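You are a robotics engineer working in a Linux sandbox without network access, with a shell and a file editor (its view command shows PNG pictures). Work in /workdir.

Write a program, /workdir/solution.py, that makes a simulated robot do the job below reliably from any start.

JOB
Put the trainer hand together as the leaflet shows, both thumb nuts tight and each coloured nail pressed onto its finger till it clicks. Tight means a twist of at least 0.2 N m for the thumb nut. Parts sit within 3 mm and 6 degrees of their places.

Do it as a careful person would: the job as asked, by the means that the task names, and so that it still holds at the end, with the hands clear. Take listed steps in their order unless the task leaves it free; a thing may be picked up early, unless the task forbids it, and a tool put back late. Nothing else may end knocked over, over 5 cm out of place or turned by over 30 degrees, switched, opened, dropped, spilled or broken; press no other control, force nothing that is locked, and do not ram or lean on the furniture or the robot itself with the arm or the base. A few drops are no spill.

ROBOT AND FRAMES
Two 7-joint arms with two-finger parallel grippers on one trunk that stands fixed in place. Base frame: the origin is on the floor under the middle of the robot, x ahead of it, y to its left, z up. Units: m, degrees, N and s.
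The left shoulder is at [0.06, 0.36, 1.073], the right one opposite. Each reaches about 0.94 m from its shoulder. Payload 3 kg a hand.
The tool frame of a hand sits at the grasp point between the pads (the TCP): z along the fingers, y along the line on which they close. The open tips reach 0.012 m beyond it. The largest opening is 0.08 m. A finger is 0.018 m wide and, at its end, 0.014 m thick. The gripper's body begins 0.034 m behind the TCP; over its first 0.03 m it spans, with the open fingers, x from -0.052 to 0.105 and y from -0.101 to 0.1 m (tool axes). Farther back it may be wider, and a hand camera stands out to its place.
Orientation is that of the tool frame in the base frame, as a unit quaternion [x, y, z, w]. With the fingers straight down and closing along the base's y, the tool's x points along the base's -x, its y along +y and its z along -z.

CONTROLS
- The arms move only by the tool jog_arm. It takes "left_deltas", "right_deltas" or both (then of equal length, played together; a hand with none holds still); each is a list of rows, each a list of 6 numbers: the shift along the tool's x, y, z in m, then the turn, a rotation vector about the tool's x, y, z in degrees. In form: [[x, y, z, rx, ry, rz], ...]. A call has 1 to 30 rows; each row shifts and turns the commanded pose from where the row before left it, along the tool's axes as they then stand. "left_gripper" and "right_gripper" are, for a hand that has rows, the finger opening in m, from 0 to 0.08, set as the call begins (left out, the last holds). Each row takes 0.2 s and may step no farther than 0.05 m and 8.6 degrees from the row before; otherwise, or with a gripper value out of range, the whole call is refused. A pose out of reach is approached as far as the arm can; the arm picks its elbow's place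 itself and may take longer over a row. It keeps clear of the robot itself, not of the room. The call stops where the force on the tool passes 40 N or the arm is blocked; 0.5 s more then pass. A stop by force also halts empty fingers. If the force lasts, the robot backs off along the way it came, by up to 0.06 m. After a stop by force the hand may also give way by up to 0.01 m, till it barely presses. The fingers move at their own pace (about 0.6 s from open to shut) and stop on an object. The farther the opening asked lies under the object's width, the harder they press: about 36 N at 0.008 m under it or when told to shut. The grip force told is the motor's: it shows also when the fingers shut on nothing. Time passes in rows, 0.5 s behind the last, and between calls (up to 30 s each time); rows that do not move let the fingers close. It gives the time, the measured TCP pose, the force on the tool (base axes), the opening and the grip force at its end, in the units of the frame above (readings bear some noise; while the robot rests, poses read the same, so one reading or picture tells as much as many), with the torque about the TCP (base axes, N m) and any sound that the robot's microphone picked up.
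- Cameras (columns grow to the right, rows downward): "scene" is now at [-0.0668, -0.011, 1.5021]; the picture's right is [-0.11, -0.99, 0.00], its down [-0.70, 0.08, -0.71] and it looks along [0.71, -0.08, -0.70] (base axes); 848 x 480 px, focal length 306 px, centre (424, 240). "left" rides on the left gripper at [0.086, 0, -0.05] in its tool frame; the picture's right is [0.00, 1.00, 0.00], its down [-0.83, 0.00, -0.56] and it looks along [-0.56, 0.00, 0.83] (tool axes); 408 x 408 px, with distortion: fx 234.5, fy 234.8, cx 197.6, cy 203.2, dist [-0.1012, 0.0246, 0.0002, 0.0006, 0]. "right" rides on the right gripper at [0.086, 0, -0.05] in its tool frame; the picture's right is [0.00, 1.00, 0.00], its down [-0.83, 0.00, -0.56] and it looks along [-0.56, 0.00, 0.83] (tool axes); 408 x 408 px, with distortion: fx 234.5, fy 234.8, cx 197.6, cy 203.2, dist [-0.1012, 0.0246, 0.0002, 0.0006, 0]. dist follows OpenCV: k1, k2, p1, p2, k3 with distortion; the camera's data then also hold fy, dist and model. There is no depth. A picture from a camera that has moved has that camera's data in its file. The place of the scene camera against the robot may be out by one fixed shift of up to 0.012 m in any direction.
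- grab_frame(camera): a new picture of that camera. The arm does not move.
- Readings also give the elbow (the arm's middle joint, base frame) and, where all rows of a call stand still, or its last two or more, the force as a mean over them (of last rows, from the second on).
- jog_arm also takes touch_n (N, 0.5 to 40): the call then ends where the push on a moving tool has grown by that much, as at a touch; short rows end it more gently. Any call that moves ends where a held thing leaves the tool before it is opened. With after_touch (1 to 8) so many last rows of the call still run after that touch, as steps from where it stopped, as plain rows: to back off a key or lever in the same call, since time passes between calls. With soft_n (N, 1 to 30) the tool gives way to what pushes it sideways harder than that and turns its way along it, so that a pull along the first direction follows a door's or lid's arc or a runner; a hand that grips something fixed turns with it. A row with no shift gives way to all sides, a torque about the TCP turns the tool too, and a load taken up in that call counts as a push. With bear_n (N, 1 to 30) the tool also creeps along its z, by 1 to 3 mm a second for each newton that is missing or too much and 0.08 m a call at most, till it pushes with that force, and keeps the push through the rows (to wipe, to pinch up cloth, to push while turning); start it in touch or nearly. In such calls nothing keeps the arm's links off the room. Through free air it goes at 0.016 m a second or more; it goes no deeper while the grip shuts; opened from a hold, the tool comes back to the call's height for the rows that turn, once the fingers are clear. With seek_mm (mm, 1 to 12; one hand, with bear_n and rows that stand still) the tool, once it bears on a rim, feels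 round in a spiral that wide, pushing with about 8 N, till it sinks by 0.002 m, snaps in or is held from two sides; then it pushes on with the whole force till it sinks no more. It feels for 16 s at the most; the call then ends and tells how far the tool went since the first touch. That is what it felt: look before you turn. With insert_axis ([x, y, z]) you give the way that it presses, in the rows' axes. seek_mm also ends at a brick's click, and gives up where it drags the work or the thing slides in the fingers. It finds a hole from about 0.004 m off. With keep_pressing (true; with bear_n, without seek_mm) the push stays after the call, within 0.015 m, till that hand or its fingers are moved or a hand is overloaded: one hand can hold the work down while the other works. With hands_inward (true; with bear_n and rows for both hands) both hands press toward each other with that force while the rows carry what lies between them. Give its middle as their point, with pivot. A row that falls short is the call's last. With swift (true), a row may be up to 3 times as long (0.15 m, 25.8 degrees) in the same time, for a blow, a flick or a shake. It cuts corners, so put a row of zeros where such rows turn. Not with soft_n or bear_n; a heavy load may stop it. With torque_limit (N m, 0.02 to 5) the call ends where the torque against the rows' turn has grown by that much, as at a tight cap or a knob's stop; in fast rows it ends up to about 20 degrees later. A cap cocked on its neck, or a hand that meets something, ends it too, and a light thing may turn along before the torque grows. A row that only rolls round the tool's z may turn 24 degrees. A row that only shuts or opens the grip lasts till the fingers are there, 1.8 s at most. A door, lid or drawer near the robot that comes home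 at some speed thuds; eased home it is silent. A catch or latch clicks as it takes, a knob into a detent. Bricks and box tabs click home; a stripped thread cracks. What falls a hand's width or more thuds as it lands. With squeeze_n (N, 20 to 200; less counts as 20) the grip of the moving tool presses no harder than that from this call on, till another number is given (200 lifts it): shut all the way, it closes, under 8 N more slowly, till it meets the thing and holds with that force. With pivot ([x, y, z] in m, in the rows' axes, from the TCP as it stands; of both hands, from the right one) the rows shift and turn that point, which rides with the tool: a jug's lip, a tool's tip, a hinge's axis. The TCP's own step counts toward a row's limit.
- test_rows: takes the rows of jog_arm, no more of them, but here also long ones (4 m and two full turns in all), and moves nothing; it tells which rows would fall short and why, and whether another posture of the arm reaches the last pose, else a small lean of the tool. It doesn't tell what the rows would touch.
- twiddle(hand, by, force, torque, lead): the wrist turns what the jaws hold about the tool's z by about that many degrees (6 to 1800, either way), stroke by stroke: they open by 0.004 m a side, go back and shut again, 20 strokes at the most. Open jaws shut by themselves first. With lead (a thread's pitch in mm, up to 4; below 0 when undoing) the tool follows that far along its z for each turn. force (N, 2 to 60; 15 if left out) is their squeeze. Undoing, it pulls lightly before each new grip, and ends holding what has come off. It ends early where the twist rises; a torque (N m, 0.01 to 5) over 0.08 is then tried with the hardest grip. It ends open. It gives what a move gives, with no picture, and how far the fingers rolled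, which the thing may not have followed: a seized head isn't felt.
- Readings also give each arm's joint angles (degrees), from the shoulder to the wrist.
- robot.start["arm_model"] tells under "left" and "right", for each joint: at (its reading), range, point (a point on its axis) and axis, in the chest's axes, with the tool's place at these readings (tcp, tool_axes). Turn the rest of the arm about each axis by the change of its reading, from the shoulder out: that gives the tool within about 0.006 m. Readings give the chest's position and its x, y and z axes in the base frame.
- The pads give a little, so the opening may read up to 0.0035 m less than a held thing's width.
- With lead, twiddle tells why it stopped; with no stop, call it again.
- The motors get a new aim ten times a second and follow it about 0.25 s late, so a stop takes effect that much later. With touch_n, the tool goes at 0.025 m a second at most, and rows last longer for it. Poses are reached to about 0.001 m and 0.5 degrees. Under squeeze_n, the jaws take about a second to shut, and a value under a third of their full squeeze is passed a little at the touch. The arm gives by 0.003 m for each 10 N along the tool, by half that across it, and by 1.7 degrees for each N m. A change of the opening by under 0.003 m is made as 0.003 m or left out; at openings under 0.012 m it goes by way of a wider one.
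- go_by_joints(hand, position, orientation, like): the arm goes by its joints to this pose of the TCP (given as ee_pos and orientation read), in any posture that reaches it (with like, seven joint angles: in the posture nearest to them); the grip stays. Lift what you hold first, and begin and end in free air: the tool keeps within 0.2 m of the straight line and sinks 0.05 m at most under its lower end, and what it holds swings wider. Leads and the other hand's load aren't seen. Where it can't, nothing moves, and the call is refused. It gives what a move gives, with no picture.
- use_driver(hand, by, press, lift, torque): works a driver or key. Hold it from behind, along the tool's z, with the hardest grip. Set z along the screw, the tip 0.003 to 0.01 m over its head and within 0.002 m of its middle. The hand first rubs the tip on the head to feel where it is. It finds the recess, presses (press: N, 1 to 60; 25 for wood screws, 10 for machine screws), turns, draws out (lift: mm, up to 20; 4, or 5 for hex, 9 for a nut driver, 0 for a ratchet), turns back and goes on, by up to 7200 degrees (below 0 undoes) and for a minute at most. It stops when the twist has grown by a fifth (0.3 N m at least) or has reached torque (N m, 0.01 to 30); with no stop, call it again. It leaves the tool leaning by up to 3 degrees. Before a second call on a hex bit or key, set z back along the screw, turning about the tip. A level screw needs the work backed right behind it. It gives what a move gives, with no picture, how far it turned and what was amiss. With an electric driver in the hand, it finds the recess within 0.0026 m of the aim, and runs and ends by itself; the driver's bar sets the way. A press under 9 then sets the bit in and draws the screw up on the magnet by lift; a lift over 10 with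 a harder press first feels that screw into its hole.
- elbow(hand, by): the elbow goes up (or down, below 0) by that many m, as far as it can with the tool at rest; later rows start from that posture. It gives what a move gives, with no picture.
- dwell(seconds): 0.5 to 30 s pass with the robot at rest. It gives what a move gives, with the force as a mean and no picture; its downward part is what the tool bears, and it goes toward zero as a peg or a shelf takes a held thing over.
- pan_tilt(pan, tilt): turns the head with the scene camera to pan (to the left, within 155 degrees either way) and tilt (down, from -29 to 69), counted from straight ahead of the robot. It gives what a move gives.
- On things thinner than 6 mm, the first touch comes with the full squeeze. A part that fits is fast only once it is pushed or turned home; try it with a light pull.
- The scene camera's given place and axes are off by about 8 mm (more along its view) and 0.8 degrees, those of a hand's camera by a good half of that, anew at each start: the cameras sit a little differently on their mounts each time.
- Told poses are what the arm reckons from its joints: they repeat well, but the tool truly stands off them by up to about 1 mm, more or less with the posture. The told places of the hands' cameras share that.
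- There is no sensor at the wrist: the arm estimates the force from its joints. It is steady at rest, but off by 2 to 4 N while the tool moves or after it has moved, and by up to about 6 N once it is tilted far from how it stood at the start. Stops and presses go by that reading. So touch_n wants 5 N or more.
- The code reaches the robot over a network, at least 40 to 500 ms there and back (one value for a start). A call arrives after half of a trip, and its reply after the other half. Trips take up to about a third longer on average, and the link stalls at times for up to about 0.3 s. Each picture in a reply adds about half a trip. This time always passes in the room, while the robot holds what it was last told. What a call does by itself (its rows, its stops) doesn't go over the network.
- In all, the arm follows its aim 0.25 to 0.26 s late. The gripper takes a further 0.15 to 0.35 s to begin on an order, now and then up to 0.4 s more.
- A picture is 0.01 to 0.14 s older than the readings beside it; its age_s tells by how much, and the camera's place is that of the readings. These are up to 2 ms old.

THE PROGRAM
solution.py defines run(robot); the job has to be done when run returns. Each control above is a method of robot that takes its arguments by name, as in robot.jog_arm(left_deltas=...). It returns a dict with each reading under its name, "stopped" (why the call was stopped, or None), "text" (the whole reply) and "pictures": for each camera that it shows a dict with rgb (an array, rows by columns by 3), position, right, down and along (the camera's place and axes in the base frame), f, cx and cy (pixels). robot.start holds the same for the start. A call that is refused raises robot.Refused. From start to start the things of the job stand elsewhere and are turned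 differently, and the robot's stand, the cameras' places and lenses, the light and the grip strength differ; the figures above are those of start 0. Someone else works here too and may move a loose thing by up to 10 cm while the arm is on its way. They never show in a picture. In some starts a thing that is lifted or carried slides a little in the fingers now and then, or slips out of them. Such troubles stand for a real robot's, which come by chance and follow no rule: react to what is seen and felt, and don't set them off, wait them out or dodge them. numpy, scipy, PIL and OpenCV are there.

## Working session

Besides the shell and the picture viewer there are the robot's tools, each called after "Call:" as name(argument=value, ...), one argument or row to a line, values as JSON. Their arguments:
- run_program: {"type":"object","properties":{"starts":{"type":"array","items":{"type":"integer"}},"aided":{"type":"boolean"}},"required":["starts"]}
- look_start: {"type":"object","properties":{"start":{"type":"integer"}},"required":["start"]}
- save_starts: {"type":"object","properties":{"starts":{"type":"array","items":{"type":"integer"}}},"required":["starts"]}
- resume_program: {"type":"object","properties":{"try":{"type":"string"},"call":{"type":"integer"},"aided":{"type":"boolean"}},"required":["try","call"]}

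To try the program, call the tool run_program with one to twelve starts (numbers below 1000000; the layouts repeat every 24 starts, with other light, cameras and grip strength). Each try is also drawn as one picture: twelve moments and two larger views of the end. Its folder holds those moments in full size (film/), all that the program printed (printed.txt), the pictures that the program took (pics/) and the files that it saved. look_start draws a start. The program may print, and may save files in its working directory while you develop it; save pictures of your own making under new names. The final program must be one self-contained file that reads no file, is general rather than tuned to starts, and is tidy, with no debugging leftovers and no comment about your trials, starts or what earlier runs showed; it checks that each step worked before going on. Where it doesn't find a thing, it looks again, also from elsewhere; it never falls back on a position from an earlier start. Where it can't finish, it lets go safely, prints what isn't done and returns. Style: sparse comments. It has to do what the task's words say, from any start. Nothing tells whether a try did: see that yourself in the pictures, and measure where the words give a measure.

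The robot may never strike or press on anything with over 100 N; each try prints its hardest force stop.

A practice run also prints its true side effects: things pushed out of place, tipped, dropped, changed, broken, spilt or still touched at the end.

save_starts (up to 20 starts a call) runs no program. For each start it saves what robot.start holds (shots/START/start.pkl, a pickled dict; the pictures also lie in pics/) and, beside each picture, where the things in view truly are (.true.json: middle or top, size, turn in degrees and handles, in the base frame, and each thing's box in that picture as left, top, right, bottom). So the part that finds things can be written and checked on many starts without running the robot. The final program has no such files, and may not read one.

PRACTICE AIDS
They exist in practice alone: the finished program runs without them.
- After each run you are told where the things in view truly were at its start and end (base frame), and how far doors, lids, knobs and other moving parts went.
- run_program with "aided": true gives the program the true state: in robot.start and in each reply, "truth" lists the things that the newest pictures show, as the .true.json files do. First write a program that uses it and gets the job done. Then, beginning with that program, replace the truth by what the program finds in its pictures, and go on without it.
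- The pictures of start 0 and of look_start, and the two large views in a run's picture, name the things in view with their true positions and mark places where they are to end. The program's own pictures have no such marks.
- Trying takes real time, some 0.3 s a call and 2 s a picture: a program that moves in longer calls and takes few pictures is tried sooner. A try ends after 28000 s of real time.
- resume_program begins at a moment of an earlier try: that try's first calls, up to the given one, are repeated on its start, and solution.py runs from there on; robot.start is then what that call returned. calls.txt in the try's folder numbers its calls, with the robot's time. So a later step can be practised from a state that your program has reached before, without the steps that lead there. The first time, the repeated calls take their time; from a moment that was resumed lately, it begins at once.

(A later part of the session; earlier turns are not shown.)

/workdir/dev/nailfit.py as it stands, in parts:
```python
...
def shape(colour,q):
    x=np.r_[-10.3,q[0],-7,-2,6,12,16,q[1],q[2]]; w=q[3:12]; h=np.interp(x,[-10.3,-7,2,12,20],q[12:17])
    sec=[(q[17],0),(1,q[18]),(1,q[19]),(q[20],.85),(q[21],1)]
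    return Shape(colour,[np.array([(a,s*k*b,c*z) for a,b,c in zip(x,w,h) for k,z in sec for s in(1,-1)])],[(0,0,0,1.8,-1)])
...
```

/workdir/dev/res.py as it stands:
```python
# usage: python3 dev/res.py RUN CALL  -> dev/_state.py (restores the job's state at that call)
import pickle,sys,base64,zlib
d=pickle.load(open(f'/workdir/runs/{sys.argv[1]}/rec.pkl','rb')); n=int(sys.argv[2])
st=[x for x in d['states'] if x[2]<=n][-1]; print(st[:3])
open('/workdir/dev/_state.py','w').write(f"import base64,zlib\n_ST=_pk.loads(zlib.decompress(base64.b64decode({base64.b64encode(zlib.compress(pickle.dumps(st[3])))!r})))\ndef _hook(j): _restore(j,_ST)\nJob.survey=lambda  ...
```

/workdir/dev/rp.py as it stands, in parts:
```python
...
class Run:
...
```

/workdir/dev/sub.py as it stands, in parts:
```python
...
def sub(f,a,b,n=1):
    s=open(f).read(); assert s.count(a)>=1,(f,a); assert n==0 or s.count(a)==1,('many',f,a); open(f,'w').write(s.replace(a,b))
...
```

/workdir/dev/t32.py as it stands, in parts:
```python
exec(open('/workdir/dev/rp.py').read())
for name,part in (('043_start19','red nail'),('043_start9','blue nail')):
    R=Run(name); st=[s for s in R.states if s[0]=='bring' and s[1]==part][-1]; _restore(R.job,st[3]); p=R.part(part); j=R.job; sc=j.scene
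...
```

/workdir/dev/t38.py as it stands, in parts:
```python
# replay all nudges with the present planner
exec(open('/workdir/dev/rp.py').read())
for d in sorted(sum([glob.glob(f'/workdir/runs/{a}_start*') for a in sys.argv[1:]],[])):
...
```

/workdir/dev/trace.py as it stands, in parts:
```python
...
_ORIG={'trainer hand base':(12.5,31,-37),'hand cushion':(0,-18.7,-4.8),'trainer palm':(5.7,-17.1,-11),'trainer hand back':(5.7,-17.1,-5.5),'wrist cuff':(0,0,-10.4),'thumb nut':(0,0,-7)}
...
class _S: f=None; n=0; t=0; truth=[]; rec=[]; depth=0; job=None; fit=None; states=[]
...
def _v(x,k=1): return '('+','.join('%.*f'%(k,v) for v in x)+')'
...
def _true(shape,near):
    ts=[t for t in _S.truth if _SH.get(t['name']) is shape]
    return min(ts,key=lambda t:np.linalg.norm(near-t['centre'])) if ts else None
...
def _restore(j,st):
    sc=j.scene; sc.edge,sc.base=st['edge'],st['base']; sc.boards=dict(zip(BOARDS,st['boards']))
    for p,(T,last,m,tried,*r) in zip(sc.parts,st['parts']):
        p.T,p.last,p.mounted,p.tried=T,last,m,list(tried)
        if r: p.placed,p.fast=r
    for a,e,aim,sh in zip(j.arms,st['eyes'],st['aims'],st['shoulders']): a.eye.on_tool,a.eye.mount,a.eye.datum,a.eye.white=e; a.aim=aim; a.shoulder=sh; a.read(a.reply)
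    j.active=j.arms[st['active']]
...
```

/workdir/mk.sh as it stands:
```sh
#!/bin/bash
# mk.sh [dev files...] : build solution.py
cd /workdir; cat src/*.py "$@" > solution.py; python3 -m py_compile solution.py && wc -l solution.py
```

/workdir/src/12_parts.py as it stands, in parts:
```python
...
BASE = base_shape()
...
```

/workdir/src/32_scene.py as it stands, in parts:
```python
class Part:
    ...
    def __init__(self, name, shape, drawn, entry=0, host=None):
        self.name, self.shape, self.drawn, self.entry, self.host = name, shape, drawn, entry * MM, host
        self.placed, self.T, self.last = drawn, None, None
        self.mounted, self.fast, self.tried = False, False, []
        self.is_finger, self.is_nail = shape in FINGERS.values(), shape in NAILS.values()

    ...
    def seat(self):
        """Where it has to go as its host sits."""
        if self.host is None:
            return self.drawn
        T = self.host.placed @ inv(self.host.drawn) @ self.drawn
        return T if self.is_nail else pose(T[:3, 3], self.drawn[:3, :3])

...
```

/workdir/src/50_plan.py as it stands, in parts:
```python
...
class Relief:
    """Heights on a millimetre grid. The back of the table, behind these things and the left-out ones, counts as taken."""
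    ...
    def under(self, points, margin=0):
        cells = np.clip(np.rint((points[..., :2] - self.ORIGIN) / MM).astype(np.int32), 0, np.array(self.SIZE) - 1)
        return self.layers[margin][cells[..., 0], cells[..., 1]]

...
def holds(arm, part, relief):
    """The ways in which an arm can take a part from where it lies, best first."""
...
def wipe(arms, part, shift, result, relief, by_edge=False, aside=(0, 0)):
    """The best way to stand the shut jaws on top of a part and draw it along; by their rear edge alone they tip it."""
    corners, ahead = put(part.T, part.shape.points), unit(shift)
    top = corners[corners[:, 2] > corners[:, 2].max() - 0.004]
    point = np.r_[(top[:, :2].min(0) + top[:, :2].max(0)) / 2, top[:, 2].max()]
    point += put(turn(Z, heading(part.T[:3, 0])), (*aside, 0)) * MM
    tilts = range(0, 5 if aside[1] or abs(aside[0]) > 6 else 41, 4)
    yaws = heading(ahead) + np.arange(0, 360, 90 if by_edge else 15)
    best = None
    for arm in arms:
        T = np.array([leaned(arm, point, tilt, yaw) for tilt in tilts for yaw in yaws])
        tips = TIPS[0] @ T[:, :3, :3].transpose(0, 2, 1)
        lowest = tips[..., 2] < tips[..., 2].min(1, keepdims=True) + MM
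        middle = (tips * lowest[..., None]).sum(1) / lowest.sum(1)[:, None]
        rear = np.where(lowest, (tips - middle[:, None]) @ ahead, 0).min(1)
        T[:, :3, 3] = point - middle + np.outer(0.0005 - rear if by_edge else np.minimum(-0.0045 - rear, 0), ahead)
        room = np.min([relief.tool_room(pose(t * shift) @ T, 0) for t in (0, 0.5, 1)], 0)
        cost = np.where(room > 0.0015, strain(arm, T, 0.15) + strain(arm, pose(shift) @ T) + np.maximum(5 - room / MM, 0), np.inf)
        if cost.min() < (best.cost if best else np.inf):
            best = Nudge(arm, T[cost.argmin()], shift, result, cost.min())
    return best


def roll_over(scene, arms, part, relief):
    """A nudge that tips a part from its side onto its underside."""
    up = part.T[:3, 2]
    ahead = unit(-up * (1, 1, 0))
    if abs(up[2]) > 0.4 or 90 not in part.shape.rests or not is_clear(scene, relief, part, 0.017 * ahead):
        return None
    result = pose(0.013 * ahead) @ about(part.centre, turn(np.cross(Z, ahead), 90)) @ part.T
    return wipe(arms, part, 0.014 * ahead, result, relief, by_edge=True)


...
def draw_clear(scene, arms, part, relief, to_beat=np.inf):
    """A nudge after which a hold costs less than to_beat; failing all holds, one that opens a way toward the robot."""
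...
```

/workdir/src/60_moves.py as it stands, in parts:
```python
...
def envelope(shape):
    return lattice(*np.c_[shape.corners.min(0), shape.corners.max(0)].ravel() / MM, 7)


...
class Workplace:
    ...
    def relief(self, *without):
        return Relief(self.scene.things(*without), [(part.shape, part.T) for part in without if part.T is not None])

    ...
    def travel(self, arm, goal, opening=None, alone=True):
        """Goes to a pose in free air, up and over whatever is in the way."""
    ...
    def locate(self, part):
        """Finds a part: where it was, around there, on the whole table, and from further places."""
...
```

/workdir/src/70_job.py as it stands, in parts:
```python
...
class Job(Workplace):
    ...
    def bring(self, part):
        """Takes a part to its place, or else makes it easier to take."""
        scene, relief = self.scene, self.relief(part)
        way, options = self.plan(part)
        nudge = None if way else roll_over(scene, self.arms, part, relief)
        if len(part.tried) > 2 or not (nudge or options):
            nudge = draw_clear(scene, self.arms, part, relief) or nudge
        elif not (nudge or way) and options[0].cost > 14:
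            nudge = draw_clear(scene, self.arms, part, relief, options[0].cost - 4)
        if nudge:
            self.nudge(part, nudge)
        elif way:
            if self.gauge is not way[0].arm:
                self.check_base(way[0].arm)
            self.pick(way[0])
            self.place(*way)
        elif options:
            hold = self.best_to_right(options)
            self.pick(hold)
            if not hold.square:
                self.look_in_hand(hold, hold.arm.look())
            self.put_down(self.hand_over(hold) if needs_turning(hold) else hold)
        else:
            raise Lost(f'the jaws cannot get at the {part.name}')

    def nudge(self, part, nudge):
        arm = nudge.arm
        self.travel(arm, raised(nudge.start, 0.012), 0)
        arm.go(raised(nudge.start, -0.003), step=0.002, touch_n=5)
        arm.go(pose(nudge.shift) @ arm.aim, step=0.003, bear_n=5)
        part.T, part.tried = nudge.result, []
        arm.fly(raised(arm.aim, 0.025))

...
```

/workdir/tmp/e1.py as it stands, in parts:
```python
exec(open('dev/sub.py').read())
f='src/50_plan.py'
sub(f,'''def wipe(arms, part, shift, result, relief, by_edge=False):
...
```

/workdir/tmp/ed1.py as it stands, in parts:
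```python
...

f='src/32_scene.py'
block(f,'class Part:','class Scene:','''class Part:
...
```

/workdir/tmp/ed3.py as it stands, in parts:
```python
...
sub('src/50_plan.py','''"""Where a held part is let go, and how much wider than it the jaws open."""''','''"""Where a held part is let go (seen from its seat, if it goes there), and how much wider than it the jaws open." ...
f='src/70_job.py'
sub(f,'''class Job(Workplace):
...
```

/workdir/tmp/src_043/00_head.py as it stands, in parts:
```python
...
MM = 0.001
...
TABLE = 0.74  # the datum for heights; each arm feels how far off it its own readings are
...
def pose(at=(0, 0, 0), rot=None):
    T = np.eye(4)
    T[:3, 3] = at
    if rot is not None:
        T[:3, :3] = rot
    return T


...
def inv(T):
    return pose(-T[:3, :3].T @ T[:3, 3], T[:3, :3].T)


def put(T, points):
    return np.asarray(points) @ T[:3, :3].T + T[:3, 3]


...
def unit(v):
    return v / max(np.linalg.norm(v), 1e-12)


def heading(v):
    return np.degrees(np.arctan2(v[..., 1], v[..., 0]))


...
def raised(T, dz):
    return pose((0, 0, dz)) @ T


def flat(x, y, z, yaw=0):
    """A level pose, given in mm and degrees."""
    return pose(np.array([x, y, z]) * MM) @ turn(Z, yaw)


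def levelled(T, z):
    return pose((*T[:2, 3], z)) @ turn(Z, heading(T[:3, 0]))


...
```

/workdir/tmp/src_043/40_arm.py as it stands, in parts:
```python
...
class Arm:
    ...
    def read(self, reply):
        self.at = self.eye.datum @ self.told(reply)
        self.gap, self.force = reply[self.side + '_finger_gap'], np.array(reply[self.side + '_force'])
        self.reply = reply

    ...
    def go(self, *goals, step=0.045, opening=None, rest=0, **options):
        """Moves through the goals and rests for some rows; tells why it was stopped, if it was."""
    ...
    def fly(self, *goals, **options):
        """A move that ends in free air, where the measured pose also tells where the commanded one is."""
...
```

```bash
cd /workdir && grep -A46 "mount ring" runs/043_start3/trace.txt | grep -v "track_" | sed -E 's/ +/ /g' | cut -c1-150 | head -36; grep -A8 "mount ring" runs/026_start51/trace.txt | sed -E 's/ +/ /g' | cut -c1-150|head -8;  grep -A30 "mount ring" runs/039_start21/trace.txt | sed -E 's/ +/ /g' | cut -c1-150|head -24
```

```text
 230 388 mount ring finger
 234 394 inspect ring finger True score0.73 n409 area1301 err(0.5,0.7,-1.0) yaw-88.7 tilt 88/90 at(645,-394,748) gap0.27
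 234 394 pick ring finger r G(54,-10,7) lean9/90 open4 room2.2 c6.6 unsquare
 238 400 grasp look score0.78 n436 corr(-0.6,0.5,-0.0)
 241 406 grasp gap13.7 F(0,-0,3)
 243 408 look_in_hand score0.85/0.91/0.90 n180 moved(-0.9,-2.5,-0.4)(0.1,-0.9,1.6) err(-0.5,0.1,0.1) yaw-25.7 tilt 88/89
 243 408 put_down ring finger r G(55,-9,7) lean9/90 open4 room2.2 c6.6 unsquare
 248 416 put_down at(630,-250,753)
 253 422 inspect ring finger True score0.76 n400 area1302 err(0.8,0.5,-1.0) yaw-90.2 tilt 89/90 at(631,-251,748) gap0.26
 253 422 nudge ring finger r shift(14,1,-0) lean0 c0.5
 255 429 ~ jog_arm {'touch_n': 5} row 8 (right hand): touch F (-1,-0,2) z30.6 gap0.0 []
 261 437 inspect ring finger True score0.81 n407 area1280 err(0.6,0.6,-1.1) yaw-89.1 tilt 89/90 at(631,-251,748) gap0.25
 261 437 nudge ring finger r shift(14,1,-0) lean0 c0.5
 263 444 ~ jog_arm {'touch_n': 5} row 8 (right hand): touch F (-1,-1,3) z30.6 gap0.0 []
 269 452 inspect ring finger True score0.81 n406 area1277 err(0.7,0.5,-1.1) yaw-90.0 tilt 89/90 at(631,-251,748) gap0.23
 269 452 nudge ring finger r shift(14,1,-0) lean0 c0.5
 271 459 ~ jog_arm {'touch_n': 5} row 8 (right hand): touch F (0,-2,1) z30.6 gap0.0 []
 278 467 inspect ring finger True score0.78 n407 area1261 err(0.4,0.3,-0.7) yaw-90.1 tilt 88/90 at(631,-252,748) gap0.25
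 278 467 nudge ring finger r shift(14,1,-0) lean0 c0.5
 280 475 ~ jog_arm {'touch_n': 5} row 8 (right hand): touch F (-0,-0,2) z30.7 gap0.0 []
 286 482 inspect ring finger True score0.79 n407 area1269 err(0.4,0.8,-0.9) yaw-90.0 tilt 89/90 at(631,-251,748) gap0.26
 286 482 nudge ring finger r shift(14,1,-0) lean0 c0.5
 288 490 ~ jog_arm {'touch_n': 5} row 8 (right hand): touch F (0,-0,1) z30.7 gap0.0 []
 295 498 inspect ring finger True score0.79 n405 area1279 err(0.5,0.9,-1.0) yaw-89.0 tilt 89/90 at(631,-251,748) gap0.19
 295 498 nudge ring finger r shift(14,1,-0) lean0 c0.5
 297 505 ~ jog_arm {'touch_n': 5} row 8 (right hand): touch F (-1,-0,2) z30.4 gap0.0 []
 303 512 inspect ring finger True score0.88 n415 area1428 err(0.9,-0.1,-1.0) yaw-0.8 tilt 49/49 at(637,-251,749) gap0.30
 303 512 pick ring finger r G(32,-7,17) lean14/35 open7 room2.3 c11.1 unsquare
 307 519 grasp look score0.82 n445 corr(-0.3,0.8,0.0)
 310 525 grasp gap18.1 F(-1,0,2)
 312 526 look_in_hand score0.89/0.88/0.88 n145 moved(0.2,0.0,-0.0)(0.6,-0.5,0.1) err(0.2,0.7,-0.0) yaw-0.4 tilt 48/49
 312 526 put_down ring finger r G(32,-7,17) lean14/34 open7 room2.3 c11.1 unsquare
 314 543 ~ jog_arm {} row 7 (right hand): the held thing left the tool F (-1,-1,2) z93.2 gap0.0 []
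 314 543 put_down !! Trouble the part slipped out of the grip
 314 543 bring !! Trouble the part slipped out of the grip
 314 543 recover 
 197 304 mount ring finger
 201 308 inspect ring finger True score0.77 n409 area1292 err(-0.2,0.6,-0.4) yaw-89.1 tilt 88/90 at(644,-394,749) gap0.31
 201 308 pick ring finger r G(32,-10,8) lean6/82 open12 room0.7 c7.2 unsquare
 203 312 grasp look score0.85 n146 corr(-0.2,0.1,0.0)
 206 316 grasp gap14.2 F(0,3,-1)
 208 317 look_in_hand score0.81/0.81/0.79 n96 moved(1.2,-0.1,0.2)(-1.7,-0.8,-0.9) err(-0.8,0.7,-0.9) yaw-176.0 tilt 90/99
 208 317 put_down ring finger r G(31,-10,7) lean6/84 open12 room0.7 c7.2 unsquare
 213 324 put_down at(630,-225,750)
 214 345 mount ring finger
 218 349 inspect ring finger True score0.87 n344 area1250 err(0.3,-0.0,-0.4) yaw-88.8 tilt 89/90 at(710,-106,749) gap0.48
 218 349 nudge ring finger r shift(9,8,0) lean0 c0.1
 220 360 ~ jog_arm {'touch_n': 5} row 8 (right hand): touch F (-0,-0,1) z30.3 gap0.0 []
 226 366 inspect ring finger True score0.88 n344 area1248 err(0.1,0.2,-0.4) yaw-89.7 tilt 89/90 at(718,-98,749) gap0.49
 226 366 nudge ring finger r shift(-1,-14,-0) lean0 c0.3
 228 373 ~ jog_arm {'touch_n': 5} row 8 (right hand): touch F (1,0,0) z30.6 gap0.0 []
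 234 380 inspect ring finger True score0.80 n354 area1317 err(0.3,0.1,-1.3) yaw-0.7 tilt 47/49 at(717,-105,748) gap0.40
 234 380 nudge ring finger r shift(-50,3,0) lean0 c0.1
 236 393 ~ jog_arm {'touch_n': 5} row 8 (right hand): touch F (0,-0,1) z32.2 gap0.0 []
 243 402 inspect ring finger True score0.82 n347 area1293 err(0.8,0.6,-0.9) yaw-0.8 tilt 47/49 at(673,-100,749) gap0.44
 243 402 nudge ring finger r shift(-9,-8,0) lean0 c0.1
 245 415 ~ jog_arm {'touch_n': 5} row 8 (right hand): touch F (0,-1,2) z32.3 gap0.0 []
 252 422 inspect ring finger True score0.89 n406 area1395 err(0.6,0.2,-1.6) yaw-0.0 tilt 0/0 at(664,-105,746) gap0.36
 252 422 pick ring finger r G(34,0,19) lean8/8 open12 room2.7 c5.6
 256 426 grasp look score0.86 n484 corr(-0.0,-0.0,0.0)
 259 431 grasp gap16.8 F(1,0,1)
 260 432 place lift3.5 lean1 play6 c8.9
 265 441 look_in_hand score0.79/0.79/0.79 n151 moved(0.2,0.3,-0.1)(-0.1,-0.2,-0.2) err(-0.9,-0.5,-0.3) yaw-0.2 tilt 8/8
 265 441 track_host True v2 score0.76 n315 d(-0.2,-0.1,0.1)-0.3 err(0.8,0.5,-0.2) yaw-0.3 tilt 0/0
 267 445 thread True off(-0.5,0.3,-0.0) F(2,-0,3) | hover base 0.76 n315 miss(-3.1,-1.2)
 273 454 track_base True score0.65 n705 err(0.7,0.8,0.0) yaw-0.3 tilt 0/0
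 273 454 inspect ring finger True score0.86 n326 area1101 err(0.1,-0.2,0.1) yaw0.4 tilt 1/0 seat(1.0,-0.0,0.5,0.3)
 277 457 track_base True score0.61 n522 err(0.9,0.9,0.0) yaw-0.3 tilt 0/0
```

```bash
cd /workdir; grep -H -A3 "nudge .*shift(\(-\?1[2-4],-\?[0-8]\|-\?[0-8],-\?1[2-4]\)," runs/*/trace.txt | grep -v "start64\|043_start3/\|cushion" | grep -E "nudge|inspect" | sed -E 's/runs\///; s/\/trace.txt.//; s/ +/ /g; s/score.*area[0-9]+//; s/gap.*//' | cut -c1-120 | head -40
```

```text
022_start2 78 165 nudge ring finger l shift(-12,0,0) lean0 c0.8
022_start5 108 174 nudge thumb l shift(1,-12,0) lean0 c0.1
022_start5 116 186 inspect thumb True  err(-0.5,0.2,-0.4) yaw0.6 tilt 17/17 seat(15.0,-1.2,17.1)
023_start2 62 136 nudge ring finger r shift(14,-0,-0) lean0 c0.2
023_start21 63 132 nudge ring finger r shift(14,0,-0) lean0 c0.4
023_start8 66 124 nudge ring finger r shift(-14,2,0) lean40 c17.1
026_start51 218 328 nudge ring finger r shift(14,1,-0) lean0 c0.5
026_start51 226 342 inspect ring finger True  err(0.1,0.0,-0.4) yaw0.3 tilt 1/0 at(647,-225,747) 
038_start2 239 393 nudge ring finger r shift(-1,-14,-0) lean0 c0.3
038_start2 247 408 inspect ring finger True  err(0.3,0.3,-1.2) yaw-1.1 tilt 46/49 at(710,-131,748) 
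039_start21 226 366 nudge ring finger r shift(-1,-14,-0) lean0 c0.3
039_start21 234 380 inspect ring finger True  err(0.3,0.1,-1.3) yaw-0.7 tilt 47/49 at(717,-105,748) 
039_start21 234 380 nudge ring finger r shift(-50,3,0) lean0 c0.1
042_start6 397 1733 nudge red nail r shift(-1,14,0) lean0 c0.1
042_start6 407 1756 inspect red nail True  err(-0.3,0.9,0.4) yaw178.6 tilt 176/179 at(581,79,743) 
043_start12 179 318 nudge little finger r shift(14,-0,-0) lean0 c0.4
043_start12 187 333 inspect little finger True  err(-0.2,0.0,-0.8) yaw-1.7 tilt 50/50 at(637,-173,749) 
043_start8 286 438 nudge ring finger r shift(-14,2,-0) lean28 c8.6
043_start8 294 448 inspect ring finger True  err(1.5,-0.5,-0.7) yaw0.2 tilt 3/0 at(892,-500,747) 
043_start8 294 448 nudge ring finger r shift(-80,0,0) lean24 c6.6
```

```bash
cd /workdir && cat > dev/x9.py <<'EOF'

def _asm(j):
    p=next(p for p in j.scene.parts if p.name=='ring finger')
    for edge,length in TRIALS:
        j.locate(p); up=p.T[:3,2]; ahead=unit(-up*(1,1,0))
        if up[2]>.9: break
        t0=_true(p.shape,p.centre); e=(put(p.T,-np.array(_ORIG[t0['name']])*MM)-t0['centre'])@ahead/MM
        n=wipe(j.arms,p,length*MM*ahead,p.T,j.relief(p),by_edge=True); arm=n.arm
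        start=pose((edge-.5)*MM*ahead)@n.start
        j.travel(arm,raised(start,.012),0); arm.go(raised(start,-.003),step=.002,touch_n=5); x0=arm.at[:3,3].copy(); out=[]
        for k in range(PARTS):
            arm.go(pose(n.shift/PARTS)@arm.aim,step=.003,bear_n=5); _S.truth=arm.reply['truth']; t=_true(p.shape,p.centre)
            out.append('%.0f:%d,%.0f'%((arm.at[:3,3]-x0)@ahead/MM,t['tilt'],np.subtract(t['centre'],t0['centre'])@ahead/MM))
        arm.fly(raised(arm.aim,.025)); _S.truth=arm.reply['truth']; t=_true(p.shape,p.centre)
        print(edge,length,'err %.1f arm %.1f'%(e,(x0-start[:3,3])@ahead/MM),'from',t0['tilt'],' '.join(out),'end',t['tilt'])
        p.T=pose(np.subtract(t['centre'],t0['centre']))@p.T
Job.assemble=_asm; Job.leave=lambda j:None
EOF
echo "TRIALS=[(-14,30),(-14,30)]; PARTS=6" > tmp/cfg.py; python3 dev/res.py 043_start3 253 && ./mk.sh dev/trace.py dev/_state.py dev/x9.py tmp/cfg.py
```

```text
('bring', 'ring finger', 253)
2217 solution.py
```

Call:
resume_program(
  try="043_start3",
  call=253,
  aided=true,
)

```text
start 3: the program ran to its end; ended at 445 s after 20 calls; force stops 0; side effects: none; picture: runs/045_start3/film.png
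truly, at the start (base frame, m): trainer hand base middle [0.785, -0.062, 0.777], turned -89.0 degrees; hand cushion middle [0.808, 0.113, 0.76], turned -85.0 degrees; trainer palm middle [0.799, 0.202, 0.766], turned -85.0 degrees; trainer hand back middle [0.79, 0.303, 0.76], turned -85.0 degrees; wrist cuff middle [0.668, 0.307, 0.758], turned 61.0 degrees; trainer thumb middle [0.81, -0.41, 0.762], turned -90.0 degrees; trainer medium finger middle [0.803, -0.249, 0.763], turned -119.0 degrees; trainer long finger middle [0.811, -0.31, 0.763], turned -90.0 degrees; trainer medium finger middle [0.644, -0.395, 0.749], turned -85.0 degrees; trainer short finger middle [0.809, -0.36, 0.762], turned -90.0 degrees; thumb nut middle [0.652, 0.209, 0.755], turned -172.0 degrees; thumb nut middle [0.675, 0.16, 0.755], turned -49.0 degrees; purple trainer nail middle [0.701, -0.36, 0.763], turned -90.0 degrees; red trainer nail middle [0.701, -0.46, 0.763], turned -90.0 degrees; teal trainer nail middle [0.701, -0.26, 0.763], turned -90.0 degrees; yellow trainer nail middle [0.701, -0.31, 0.763], turned -90.0 degrees
truly, at the end (base frame, m): trainer hand base middle [0.675, -0.053, 0.777], turned -89.0 degrees; hand cushion middle [0.726, -0.064, 0.759], turned -89.0 degrees; trainer palm middle [0.724, -0.06, 0.775], turned -88.0 degrees; trainer hand back middle [0.79, 0.303, 0.76], turned -85.0 degrees; wrist cuff middle [0.668, 0.307, 0.758], turned 61.0 degrees; trainer thumb middle [0.695, 0.007, 0.781], turned -150.0 degrees; trainer medium finger middle [0.639, -0.021, 0.781], turned -110.0 degrees; trainer long finger middle [0.631, -0.051, 0.781], turned -96.0 degrees; trainer medium finger middle [0.657, -0.249, 0.749], turned -88.0 degrees; trainer short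 finger middle [0.649, -0.11, 0.781], turned -68.0 degrees; thumb nut middle [0.652, 0.209, 0.755], turned -172.0 degrees; thumb nut middle [0.675, 0.16, 0.755], turned -49.0 degrees; teal trainer nail middle [0.702, -0.26, 0.763], turned -90.0 degrees; yellow trainer nail middle [0.702, -0.31, 0.763], turned -90.0 degrees; right trainer hand board middle [0.782, -0.36, 0.751], turned -90.0 degrees; pink mailer right front ear middle [0.668, -0.145, 0.576], turned to -0.0 degrees (shut 90.0, open 0.0)
truly, parts that move: pink mailer right front ear turns from 90 (shut) to 0 (open) degrees: -0 at the start, -0 to -0 on the way, -0 at the end
-14 30 err 0.8 arm -0.1 from 90 5:90,2 10:90,7 15:90,13 20:90,18 25:90,23 30:90,28 end 90
ne 2190, in run
    try: _run(_Spy(robot))
         ~~~~^^^^^^^^^^^^^
  File "solution.py", line 2049, in run
    job.assemble()
    ~~~~~~~~~~~~^^
  File "solution.py", line 2207, in _asm
    n=wipe(j.arms,p,length*MM*ahead,p.T,j.relief(p),by_edge=True); arm=n.arm
                                                                       ^^^^^
AttributeError: 'NoneType' object has no attribute 'arm'

sim 444 s, cpu 2 s, calls 17
```

```bash
cd /workdir && echo "TRIALS=[(-3,9),(-2,9),(-1,18),(-1,18)]; PARTS=3" > tmp/cfg.py; sed -i 's/n=wipe(j.arms,p,length\*MM\*ahead,p.T,j.relief(p),by_edge=True)/n=wipe(j.arms,p,length*MM*ahead,p.T,Relief([]),by_edge=True)/' dev/x9.py; ./mk.sh dev/trace.py dev/_state.py dev/x9.py tmp/cfg.py
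```

```text
2217 solution.py
```

Call:
resume_program(
  try="043_start3",
  call=253,
  aided=true,
)

```text
start 3: the program ran to its end; ended at 445 s after 17 calls; force stops 0; side effects: none; picture: runs/046_start3/film.png
truly, at the start (base frame, m): trainer hand base middle [0.785, -0.062, 0.777], turned -89.0 degrees; hand cushion middle [0.808, 0.113, 0.76], turned -85.0 degrees; trainer palm middle [0.799, 0.202, 0.766], turned -85.0 degrees; trainer hand back middle [0.79, 0.303, 0.76], turned -85.0 degrees; wrist cuff middle [0.668, 0.307, 0.758], turned 61.0 degrees; trainer thumb middle [0.81, -0.41, 0.762], turned -90.0 degrees; trainer medium finger middle [0.803, -0.249, 0.763], turned -119.0 degrees; trainer long finger middle [0.811, -0.31, 0.763], turned -90.0 degrees; trainer medium finger middle [0.644, -0.395, 0.749], turned -85.0 degrees; trainer short finger middle [0.809, -0.36, 0.762], turned -90.0 degrees; thumb nut middle [0.652, 0.209, 0.755], turned -172.0 degrees; thumb nut middle [0.675, 0.16, 0.755], turned -49.0 degrees; purple trainer nail middle [0.701, -0.36, 0.763], turned -90.0 degrees; red trainer nail middle [0.701, -0.46, 0.763], turned -90.0 degrees; teal trainer nail middle [0.701, -0.26, 0.763], turned -90.0 degrees; yellow trainer nail middle [0.701, -0.31, 0.763], turned -90.0 degrees
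truly, at the end (base frame, m): trainer hand base middle [0.675, -0.053, 0.777], turned -89.0 degrees; hand cushion middle [0.726, -0.064, 0.759], turned -89.0 degrees; trainer palm middle [0.724, -0.06, 0.775], turned -88.0 degrees; trainer hand back middle [0.79, 0.303, 0.76], turned -85.0 degrees; wrist cuff middle [0.668, 0.307, 0.758], turned 61.0 degrees; trainer thumb middle [0.695, 0.007, 0.781], turned -150.0 degrees; trainer medium finger middle [0.639, -0.021, 0.781], turned -110.0 degrees; trainer long finger middle [0.631, -0.051, 0.781], turned -96.0 degrees; trainer medium finger middle [0.648, -0.25, 0.748], turned -174.0 degrees; trainer short finger middle [0.649, -0.11, 0.781], turned -68.0 degrees; thumb nut middle [0.652, 0.209, 0.755], turned -172.0 degrees; thumb nut middle [0.675, 0.16, 0.755], turned -49.0 degrees; purple trainer nail middle [0.701, -0.36, 0.763], turned -90.0 degrees; teal trainer nail middle [0.701, -0.26, 0.763], turned -90.0 degrees; yellow trainer nail middle [0.701, -0.31, 0.763], turned -90.0 degrees; right trainer hand board middle [0.782, -0.36, 0.751], turned -90.0 degrees
-3 9 err 0.8 arm -0.1 from 90 3:81,1 6:72,3 9:62,5 end 0
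Not done: ring finger, back, cuff, front nut, rear nut, purple nail, blue nail, teal nail, red nail, yellow nail
sim 444 s, cpu 2 s, calls 14
```

```bash
cd /workdir && echo "TRIALS=[(-7,6),(-6,6),(-5,6),(-4.2,6),(-3.5,14)]; PARTS=2" > tmp/cfg.py; ./mk.sh dev/trace.py dev/_state.py dev/x9.py tmp/cfg.py
```

```text
2217 solution.py
```

Call:
resume_program(
  try="043_start3",
  call=253,
  aided=true,
)

```text
start 3: the program ran to its end; ended at 498 s after 48 calls; force stops 0; side effects: none; picture: runs/047_start3/film.png
truly, at the start (base frame, m): trainer hand base middle [0.785, -0.062, 0.777], turned -89.0 degrees; hand cushion middle [0.808, 0.113, 0.76], turned -85.0 degrees; trainer palm middle [0.799, 0.202, 0.766], turned -85.0 degrees; trainer hand back middle [0.79, 0.303, 0.76], turned -85.0 degrees; wrist cuff middle [0.668, 0.307, 0.758], turned 61.0 degrees; trainer thumb middle [0.81, -0.41, 0.762], turned -90.0 degrees; trainer medium finger middle [0.803, -0.249, 0.763], turned -119.0 degrees; trainer long finger middle [0.811, -0.31, 0.763], turned -90.0 degrees; trainer medium finger middle [0.644, -0.395, 0.749], turned -85.0 degrees; trainer short finger middle [0.809, -0.36, 0.762], turned -90.0 degrees; thumb nut middle [0.652, 0.209, 0.755], turned -172.0 degrees; thumb nut middle [0.675, 0.16, 0.755], turned -49.0 degrees; purple trainer nail middle [0.701, -0.36, 0.763], turned -90.0 degrees; red trainer nail middle [0.701, -0.46, 0.763], turned -90.0 degrees; teal trainer nail middle [0.701, -0.26, 0.763], turned -90.0 degrees; yellow trainer nail middle [0.701, -0.31, 0.763], turned -90.0 degrees
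truly, at the end (base frame, m): trainer hand base middle [0.675, -0.053, 0.777], turned -89.0 degrees; hand cushion middle [0.726, -0.064, 0.759], turned -89.0 degrees; trainer palm middle [0.724, -0.06, 0.775], turned -88.0 degrees; trainer hand back middle [0.79, 0.303, 0.76], turned -85.0 degrees; wrist cuff middle [0.668, 0.307, 0.758], turned 61.0 degrees; trainer thumb middle [0.695, 0.007, 0.781], turned -150.0 degrees; trainer medium finger middle [0.639, -0.021, 0.781], turned -110.0 degrees; trainer long finger middle [0.631, -0.051, 0.781], turned -96.0 degrees; trainer medium finger middle [0.644, -0.25, 0.75], turned -173.0 degrees; trainer short finger middle [0.649, -0.11, 0.781], turned -68.0 degrees; thumb nut middle [0.652, 0.209, 0.755], turned -172.0 degrees; thumb nut middle [0.675, 0.16, 0.755], turned -49.0 degrees; teal trainer nail middle [0.701, -0.26, 0.763], turned -90.0 degrees; yellow trainer nail middle [0.701, -0.31, 0.763], turned -90.0 degrees; right trainer hand board middle [0.782, -0.36, 0.751], turned -90.0 degrees; pink mailer right front ear middle [0.668, -0.145, 0.576], turned to -0.0 degrees (shut 90.0, open 0.0)
truly, parts that move: pink mailer right front ear turns from 90 (shut) to 0 (open) degrees: -0 at the start, -0 to -0 on the way, -0 at the end
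-7 6 err 0.8 arm 0.1 from 90 2:90,0 5:90,3 end 90
-6 6 err 0.7 arm -0.1 from 90 3:90,1 6:90,4 end 90
-5 6 err 1.4 arm 0.8 from 90 3:87,2 5:80,4 end 90
-4.2 6 err 1.3 arm 0.4 from 90 3:85,1 6:76,3 end 90
-3.5 14 err 0.6 arm -0.0 from 90 7:70,3 14:46,7 end 49
Not done: ring finger, back, cuff, front nut, rear nut, purple nail, blue nail, teal nail, red nail, yellow nail
sim 498 s, cpu 4 s, calls 45
```

```bash
cd /workdir && python3 - <<'EOF'
exec(open('dev/sub.py').read())
f='src/50_plan.py'
sub(f,"0.0005 - rear if by_edge","-0.0018 - rear if by_edge")
sub(f,"result = pose(0.013 * ahead)","result = pose(0.014 * ahead)")
sub(f,"wipe(arms, part, 0.014 * ahead,","wipe(arms, part, 0.017 * ahead,")
sub('src/32_scene.py',"self.mounted, self.fast, self.tried = False, False, []","self.mounted, self.fast, self.nudged, self.tried = False, False, False, []")
f='src/70_job.py'
sub(f,"nudge = None if way else roll_over","nudge = None if way or (options and part.nudged) else roll_over")
sub(f,"""        if nudge:
            self.nudge(""","""        part.nudged = bool(nudge)
        if nudge:
            self.nudge(""")
EOF
cat > dev/t39.py <<'EOF'
# coverage: random nail poses on the base plate near the finger tips
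exec(open('/workdir/dev/rp.py').read())
rng=np.random.default_rng(1); from collections import Counter; cnt=Counter()
for name in ('043_start9',):
  R=Run(name)
  for part in ('purple nail','blue nail','teal nail','red nail','yellow nail'):
    st=[s for s in R.states if s[0]=='bring' and s[1]==part][0]; _restore(R.job,st[3]); p=R.part(part); j=R.job; sc=j.scene; k=0; out=[]
    crad=Relief([(BASE,sc.base)])
    while k<12:
        o=(rng.uniform(-5,30),rng.uniform(-30,30))
        T=levelled(sc.base@p.seat@flat(*o,0,rng.uniform(0,360)),TABLE+.014)@pose(-p.shape.centre*(1,1,0))
        if crad.under(put(T,envelope(p.shape))).max()>TABLE+.016: continue
        k+=1; p.T=T; rel=j.relief(p)
        r='hold' if any(holds(a,p,rel) for a in j.arms) else 'wipe0' if wipe(j.arms,p,np.zeros(3),T,rel) else 'wipe' if draw_clear(sc,j.arms,p,rel) else 'NONE'
        cnt[r]+=1
        if r=='NONE': out.append(_v(o,0)+'%.0f'%heading((inv(sc.base@p.seat)@T)[:3,0]))
    print(part,out)
print(cnt)
EOF
time python3 dev/t39.py
```

```text
purple nail []
blue nail []
teal nail []
red nail []
yellow nail ['(18,12)59', '(18,27)126', '(21,-22)-70', '(24,-19)-134']
Counter({'hold': 35, 'wipe': 12, 'wipe0': 9, 'NONE': 4})
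real	0m29.304s
user	0m29.159s
sys	0m0.202s
```

```bash
cd /workdir && python3 dev/res.py 043_start19 1454 && ./mk.sh dev/trace.py dev/_state.py
```

```text
('inspect', 'purple nail', 1454)
2200 solution.py
```

Call:
resume_program(
  try="043_start19",
  call=1454,
  aided=true,
)

```text
start 19: the program ran to its end; ended at 2210 s after 162 calls; force stops 0; side effects: none; picture: runs/048_start19/film.png
truly, at the start (base frame, m): trainer hand base middle [0.778, -0.013, 0.777], turned 6.0 degrees; hand cushion middle [0.83, 0.168, 0.76], turned -90.0 degrees; trainer palm middle [0.828, 0.257, 0.766], turned -90.0 degrees; trainer hand back middle [0.828, 0.358, 0.76], turned -90.0 degrees; wrist cuff middle [0.619, 0.17, 0.75], turned -94.0 degrees; trainer thumb middle [0.805, -0.344, 0.762], turned -87.0 degrees; trainer medium finger middle [0.797, -0.195, 0.763], turned -87.0 degrees; trainer long finger middle [0.626, -0.396, 0.747], turned -1.0 degrees; trainer medium finger middle [0.837, -0.402, 0.761], turned 97.0 degrees; trainer short finger middle [0.848, -0.25, 0.759], turned -58.0 degrees; thumb nut middle [0.687, 0.42, 0.747], turned 122.0 degrees; thumb nut middle [0.729, 0.164, 0.755], turned 75.0 degrees; purple trainer nail middle [0.694, -0.301, 0.763], turned -87.0 degrees; red trainer nail middle [0.7, -0.4, 0.763], turned -87.0 degrees; teal trainer nail middle [0.688, -0.201, 0.763], turned -87.0 degrees; yellow trainer nail middle [0.691, -0.251, 0.763], turned -87.0 degrees
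truly, at the end (base frame, m): trainer hand base middle [0.721, -0.035, 0.777], turned 6.0 degrees; hand cushion middle [0.728, 0.017, 0.759], turned 6.0 degrees; trainer palm middle [0.723, 0.014, 0.775], turned 6.0 degrees; trainer hand back middle [0.723, 0.014, 0.791], turned 6.0 degrees; wrist cuff middle [0.724, 0.053, 0.791], turned 6.0 degrees; trainer thumb middle [0.659, -0.021, 0.781], turned -54.0 degrees; trainer medium finger middle [0.691, -0.073, 0.781], turned -14.0 degrees; trainer long finger middle [0.721, -0.08, 0.781], turned 0.0 degrees; trainer medium finger middle [0.752, -0.07, 0.781], turned 14.0 degrees; trainer short finger middle [0.779, -0.057, 0.781], turned 29.0 degrees; thumb nut middle [0.723, 0.053, 0.808], turned 91.0 degrees; thumb nut middle [0.729, -0.002, 0.803], turned 35.0 degrees; purple trainer nail middle [0.636, -0.038, 0.788], turned -54.0 degrees; red trainer nail middle [0.682, -0.109, 0.788], turned -12.0 degrees; teal trainer nail middle [0.721, -0.123, 0.788], turned -2.0 degrees; yellow trainer nail middle [0.761, -0.106, 0.788], turned 13.0 degrees
truly, parts that move: pink mailer right front ear turns from 90 (shut) to 0 (open) degrees: -0 at the start, -0 to -0 on the way, -0 at the end; pink mailer front wall turns from 90 (shut) to 0 (open) degrees: 0 at the start, 0 to 0 on the way, 0 at the end; pink mailer left front ear turns from 90 (shut) to 0 (open) degrees: -0 at the start, -0 to -0 on the way, -0 at the end
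The trainer hand is together.
sim 2210 s, cpu 32 s, calls 159
```

```bash
cd /workdir && grep -v "track_base\|track_host" runs/048_start19/trace.txt | sed -E 's/ +/ /g' | cut -c1-150 | sed -n 8,50p
```

```text
 24 2035 mount red nail
 29 2041 inspect red nail True score0.87 n161 area267 err(0.6,-0.4,-0.6) yaw-178.9 tilt 176/179 seat(13.9,-25.5,175.8,37.8) rel(13.3,3.7,-25.5)(166.6,
 29 2041 nudge red nail r shift(-23,10,0) lean0 c1.4
 31 2051 ~ jog_arm {'touch_n': 5} row 8 (right hand): touch F (0,2,2) z32.7 gap0.0 []
 39 2059 inspect red nail True score0.93 n152 area284 err(1.1,-0.5,-0.4) yaw-179.1 tilt 177/179 at(662,-113,757) gap0.31
 39 2059 pick red nail r G(5,0,-9) lean3/180 open12 room1.1 c9.2 unsquare
 44 2064 grasp look score0.89 n171 corr(-0.3,0.2,0.0)
 47 2068 grasp gap28.8 F(0,1,-1)
 49 2070 look_in_hand score0.84/0.86/0.87 n73 moved(0.3,-0.1,-0.1)(1.6,-0.5,0.7) err(0.2,0.3,-1.0) yaw-179.7 tilt 178/179
 49 2070 hand_over 
 52 2076 look_in_hand score0.67/0.68/0.75 n72 moved(0.1,0.0,0.1)(-1.9,0.4,1.5) err(0.2,1.0,-0.5) yaw80.1 tilt 89/89
 57 2089 hand_over red nail l G(2,0,7) lean-1/0 open-15 room0.0 c0.5
 57 2089 put_down red nail l G(2,0,7) lean-1/0 open-15 room0.0 c0.5
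 63 2108 put_down at(650,50,757)
 69 2112 inspect red nail True score0.94 n114 area287 err(-0.2,-0.4,-0.3) yaw-0.2 tilt 2/0 at(652,53,757) gap0.20
 69 2112 nudge red nail l shift(-12,0,0) lean0 c0.6
 71 2122 ~ jog_arm {'touch_n': 5} row 8 (left hand): touch F (2,-1,0) z32.8 gap0.0 []
 79 2129 inspect red nail True score0.95 n116 area297 err(0.2,0.1,-0.3) yaw0.1 tilt 1/0 at(641,53,757) gap0.28
 79 2129 pick red nail r G(2,0,13) lean1/0 open12 room0.4 c4.6
 84 2138 grasp look score0.88 n114 corr(0.1,0.4,0.0)
 87 2142 grasp gap14.7 F(0,2,0)
 88 2143 place lift6.3 lean0 play6 c4.7
 93 2148 look_in_hand score0.74/0.74/0.74 n34 moved(-0.1,0.1,0.2)(0.0,-0.2,0.1) err(1.0,0.6,-0.0) yaw-0.4 tilt 0/1
 95 2151 poise off(-0.3,-0.0,1.1) miss(1.2,-0.3)
 101 2157 inspect red nail True err(1.2,0.6,-0.1) yaw-0.0 tilt 1/0 seat(1.5,1.7,0.8,3.4) rel(-1.4,0.3,1.7)(-0.2,0.7,2.5) TRUE(0.3,0.4,1.6) y3 t0
 108 2167 ~ jog_arm {} None HEARD snap F (-5,-3,15) z63.5 gap0.0 []
 109 2168 press_home True
 113 2171 inspect red nail True err(2.0,0.7,-1.1) yaw0.0 tilt 0/0 seat(1.6,-0.1,0.4,3.3) rel(-1.6,0.3,-0.1)(-0.4,0.2,1.7) TRUE(0.3,-0.2,0.6) y2 t0 fas
 117 2174 inspect purple nail True err(0.2,0.6,0.5) yaw-1.3 tilt 3/0 seat(1.0,1.0,3.2,1.3) rel(-1.0,-0.2,1.0)(-3.2,-0.2,-1.3) TRUE(-1.3,0.2,0.6) y0 t0
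 125 2180 inspect blue nail True seat(1.2,0.7,1.3,3.5) rel(-1.1,-0.3,0.7)(1.0,0.7,0.7)
 129 2184 inspect teal nail True err(0.9,-0.8,0.5) yaw0.1 tilt 1/0 seat(1.5,1.1,0.8,2.2) rel(-1.3,-0.5,1.1)(-0.7,-0.5,-2.2) TRUE(-0.8,0.2,0.6) y-2 t0 
 133 2187 inspect red nail True err(1.5,0.5,-0.5) yaw0.1 tilt 0/0 seat(1.4,0.2,0.4,3.4) rel(-1.4,0.1,0.2)(-0.3,0.2,1.7) TRUE(0.3,-0.2,0.6) y2 t0 fast
 137 2190 inspect yellow nail True err(0.5,0.2,0.4) yaw0.5 tilt 1/0 seat(0.8,1.1,1.3,1.1) rel(-0.7,-0.4,1.1)(-0.6,1.1,-0.6) TRUE(0.3,0.1,0.6) y-1 t0 f
 141 2194 inspect thumb True score0.75 n151 area-15 err(0.9,0.8,-0.5) yaw-0.2 tilt 8/0 seat(1.5,0.2,8.4,1.1)
 145 2197 inspect little finger True score0.81 n163 area388 err(1.7,0.3,-0.6) yaw-0.4 tilt 8/0 seat(2.6,-0.3,7.9,2.0)
 149 2200 inspect middle finger True score0.87 n245 area721 err(1.0,0.1,0.1) yaw0.7 tilt 3/0 seat(1.4,0.6,3.1,2.0)
 153 2202 inspect index finger True score0.80 n220 area406 err(0.7,-0.4,0.2) yaw0.4 tilt 11/0 seat(2.1,0.3,11.0,1.4)
 157 2205 inspect ring finger True score0.87 n203 area572 err(1.6,-0.5,-0.8) yaw1.1 tilt 3/0 seat(2.5,0.7,2.8,2.8)
```

```bash
cd /workdir; ./mk.sh dev/trace.py
```

```text
2195 solution.py
```

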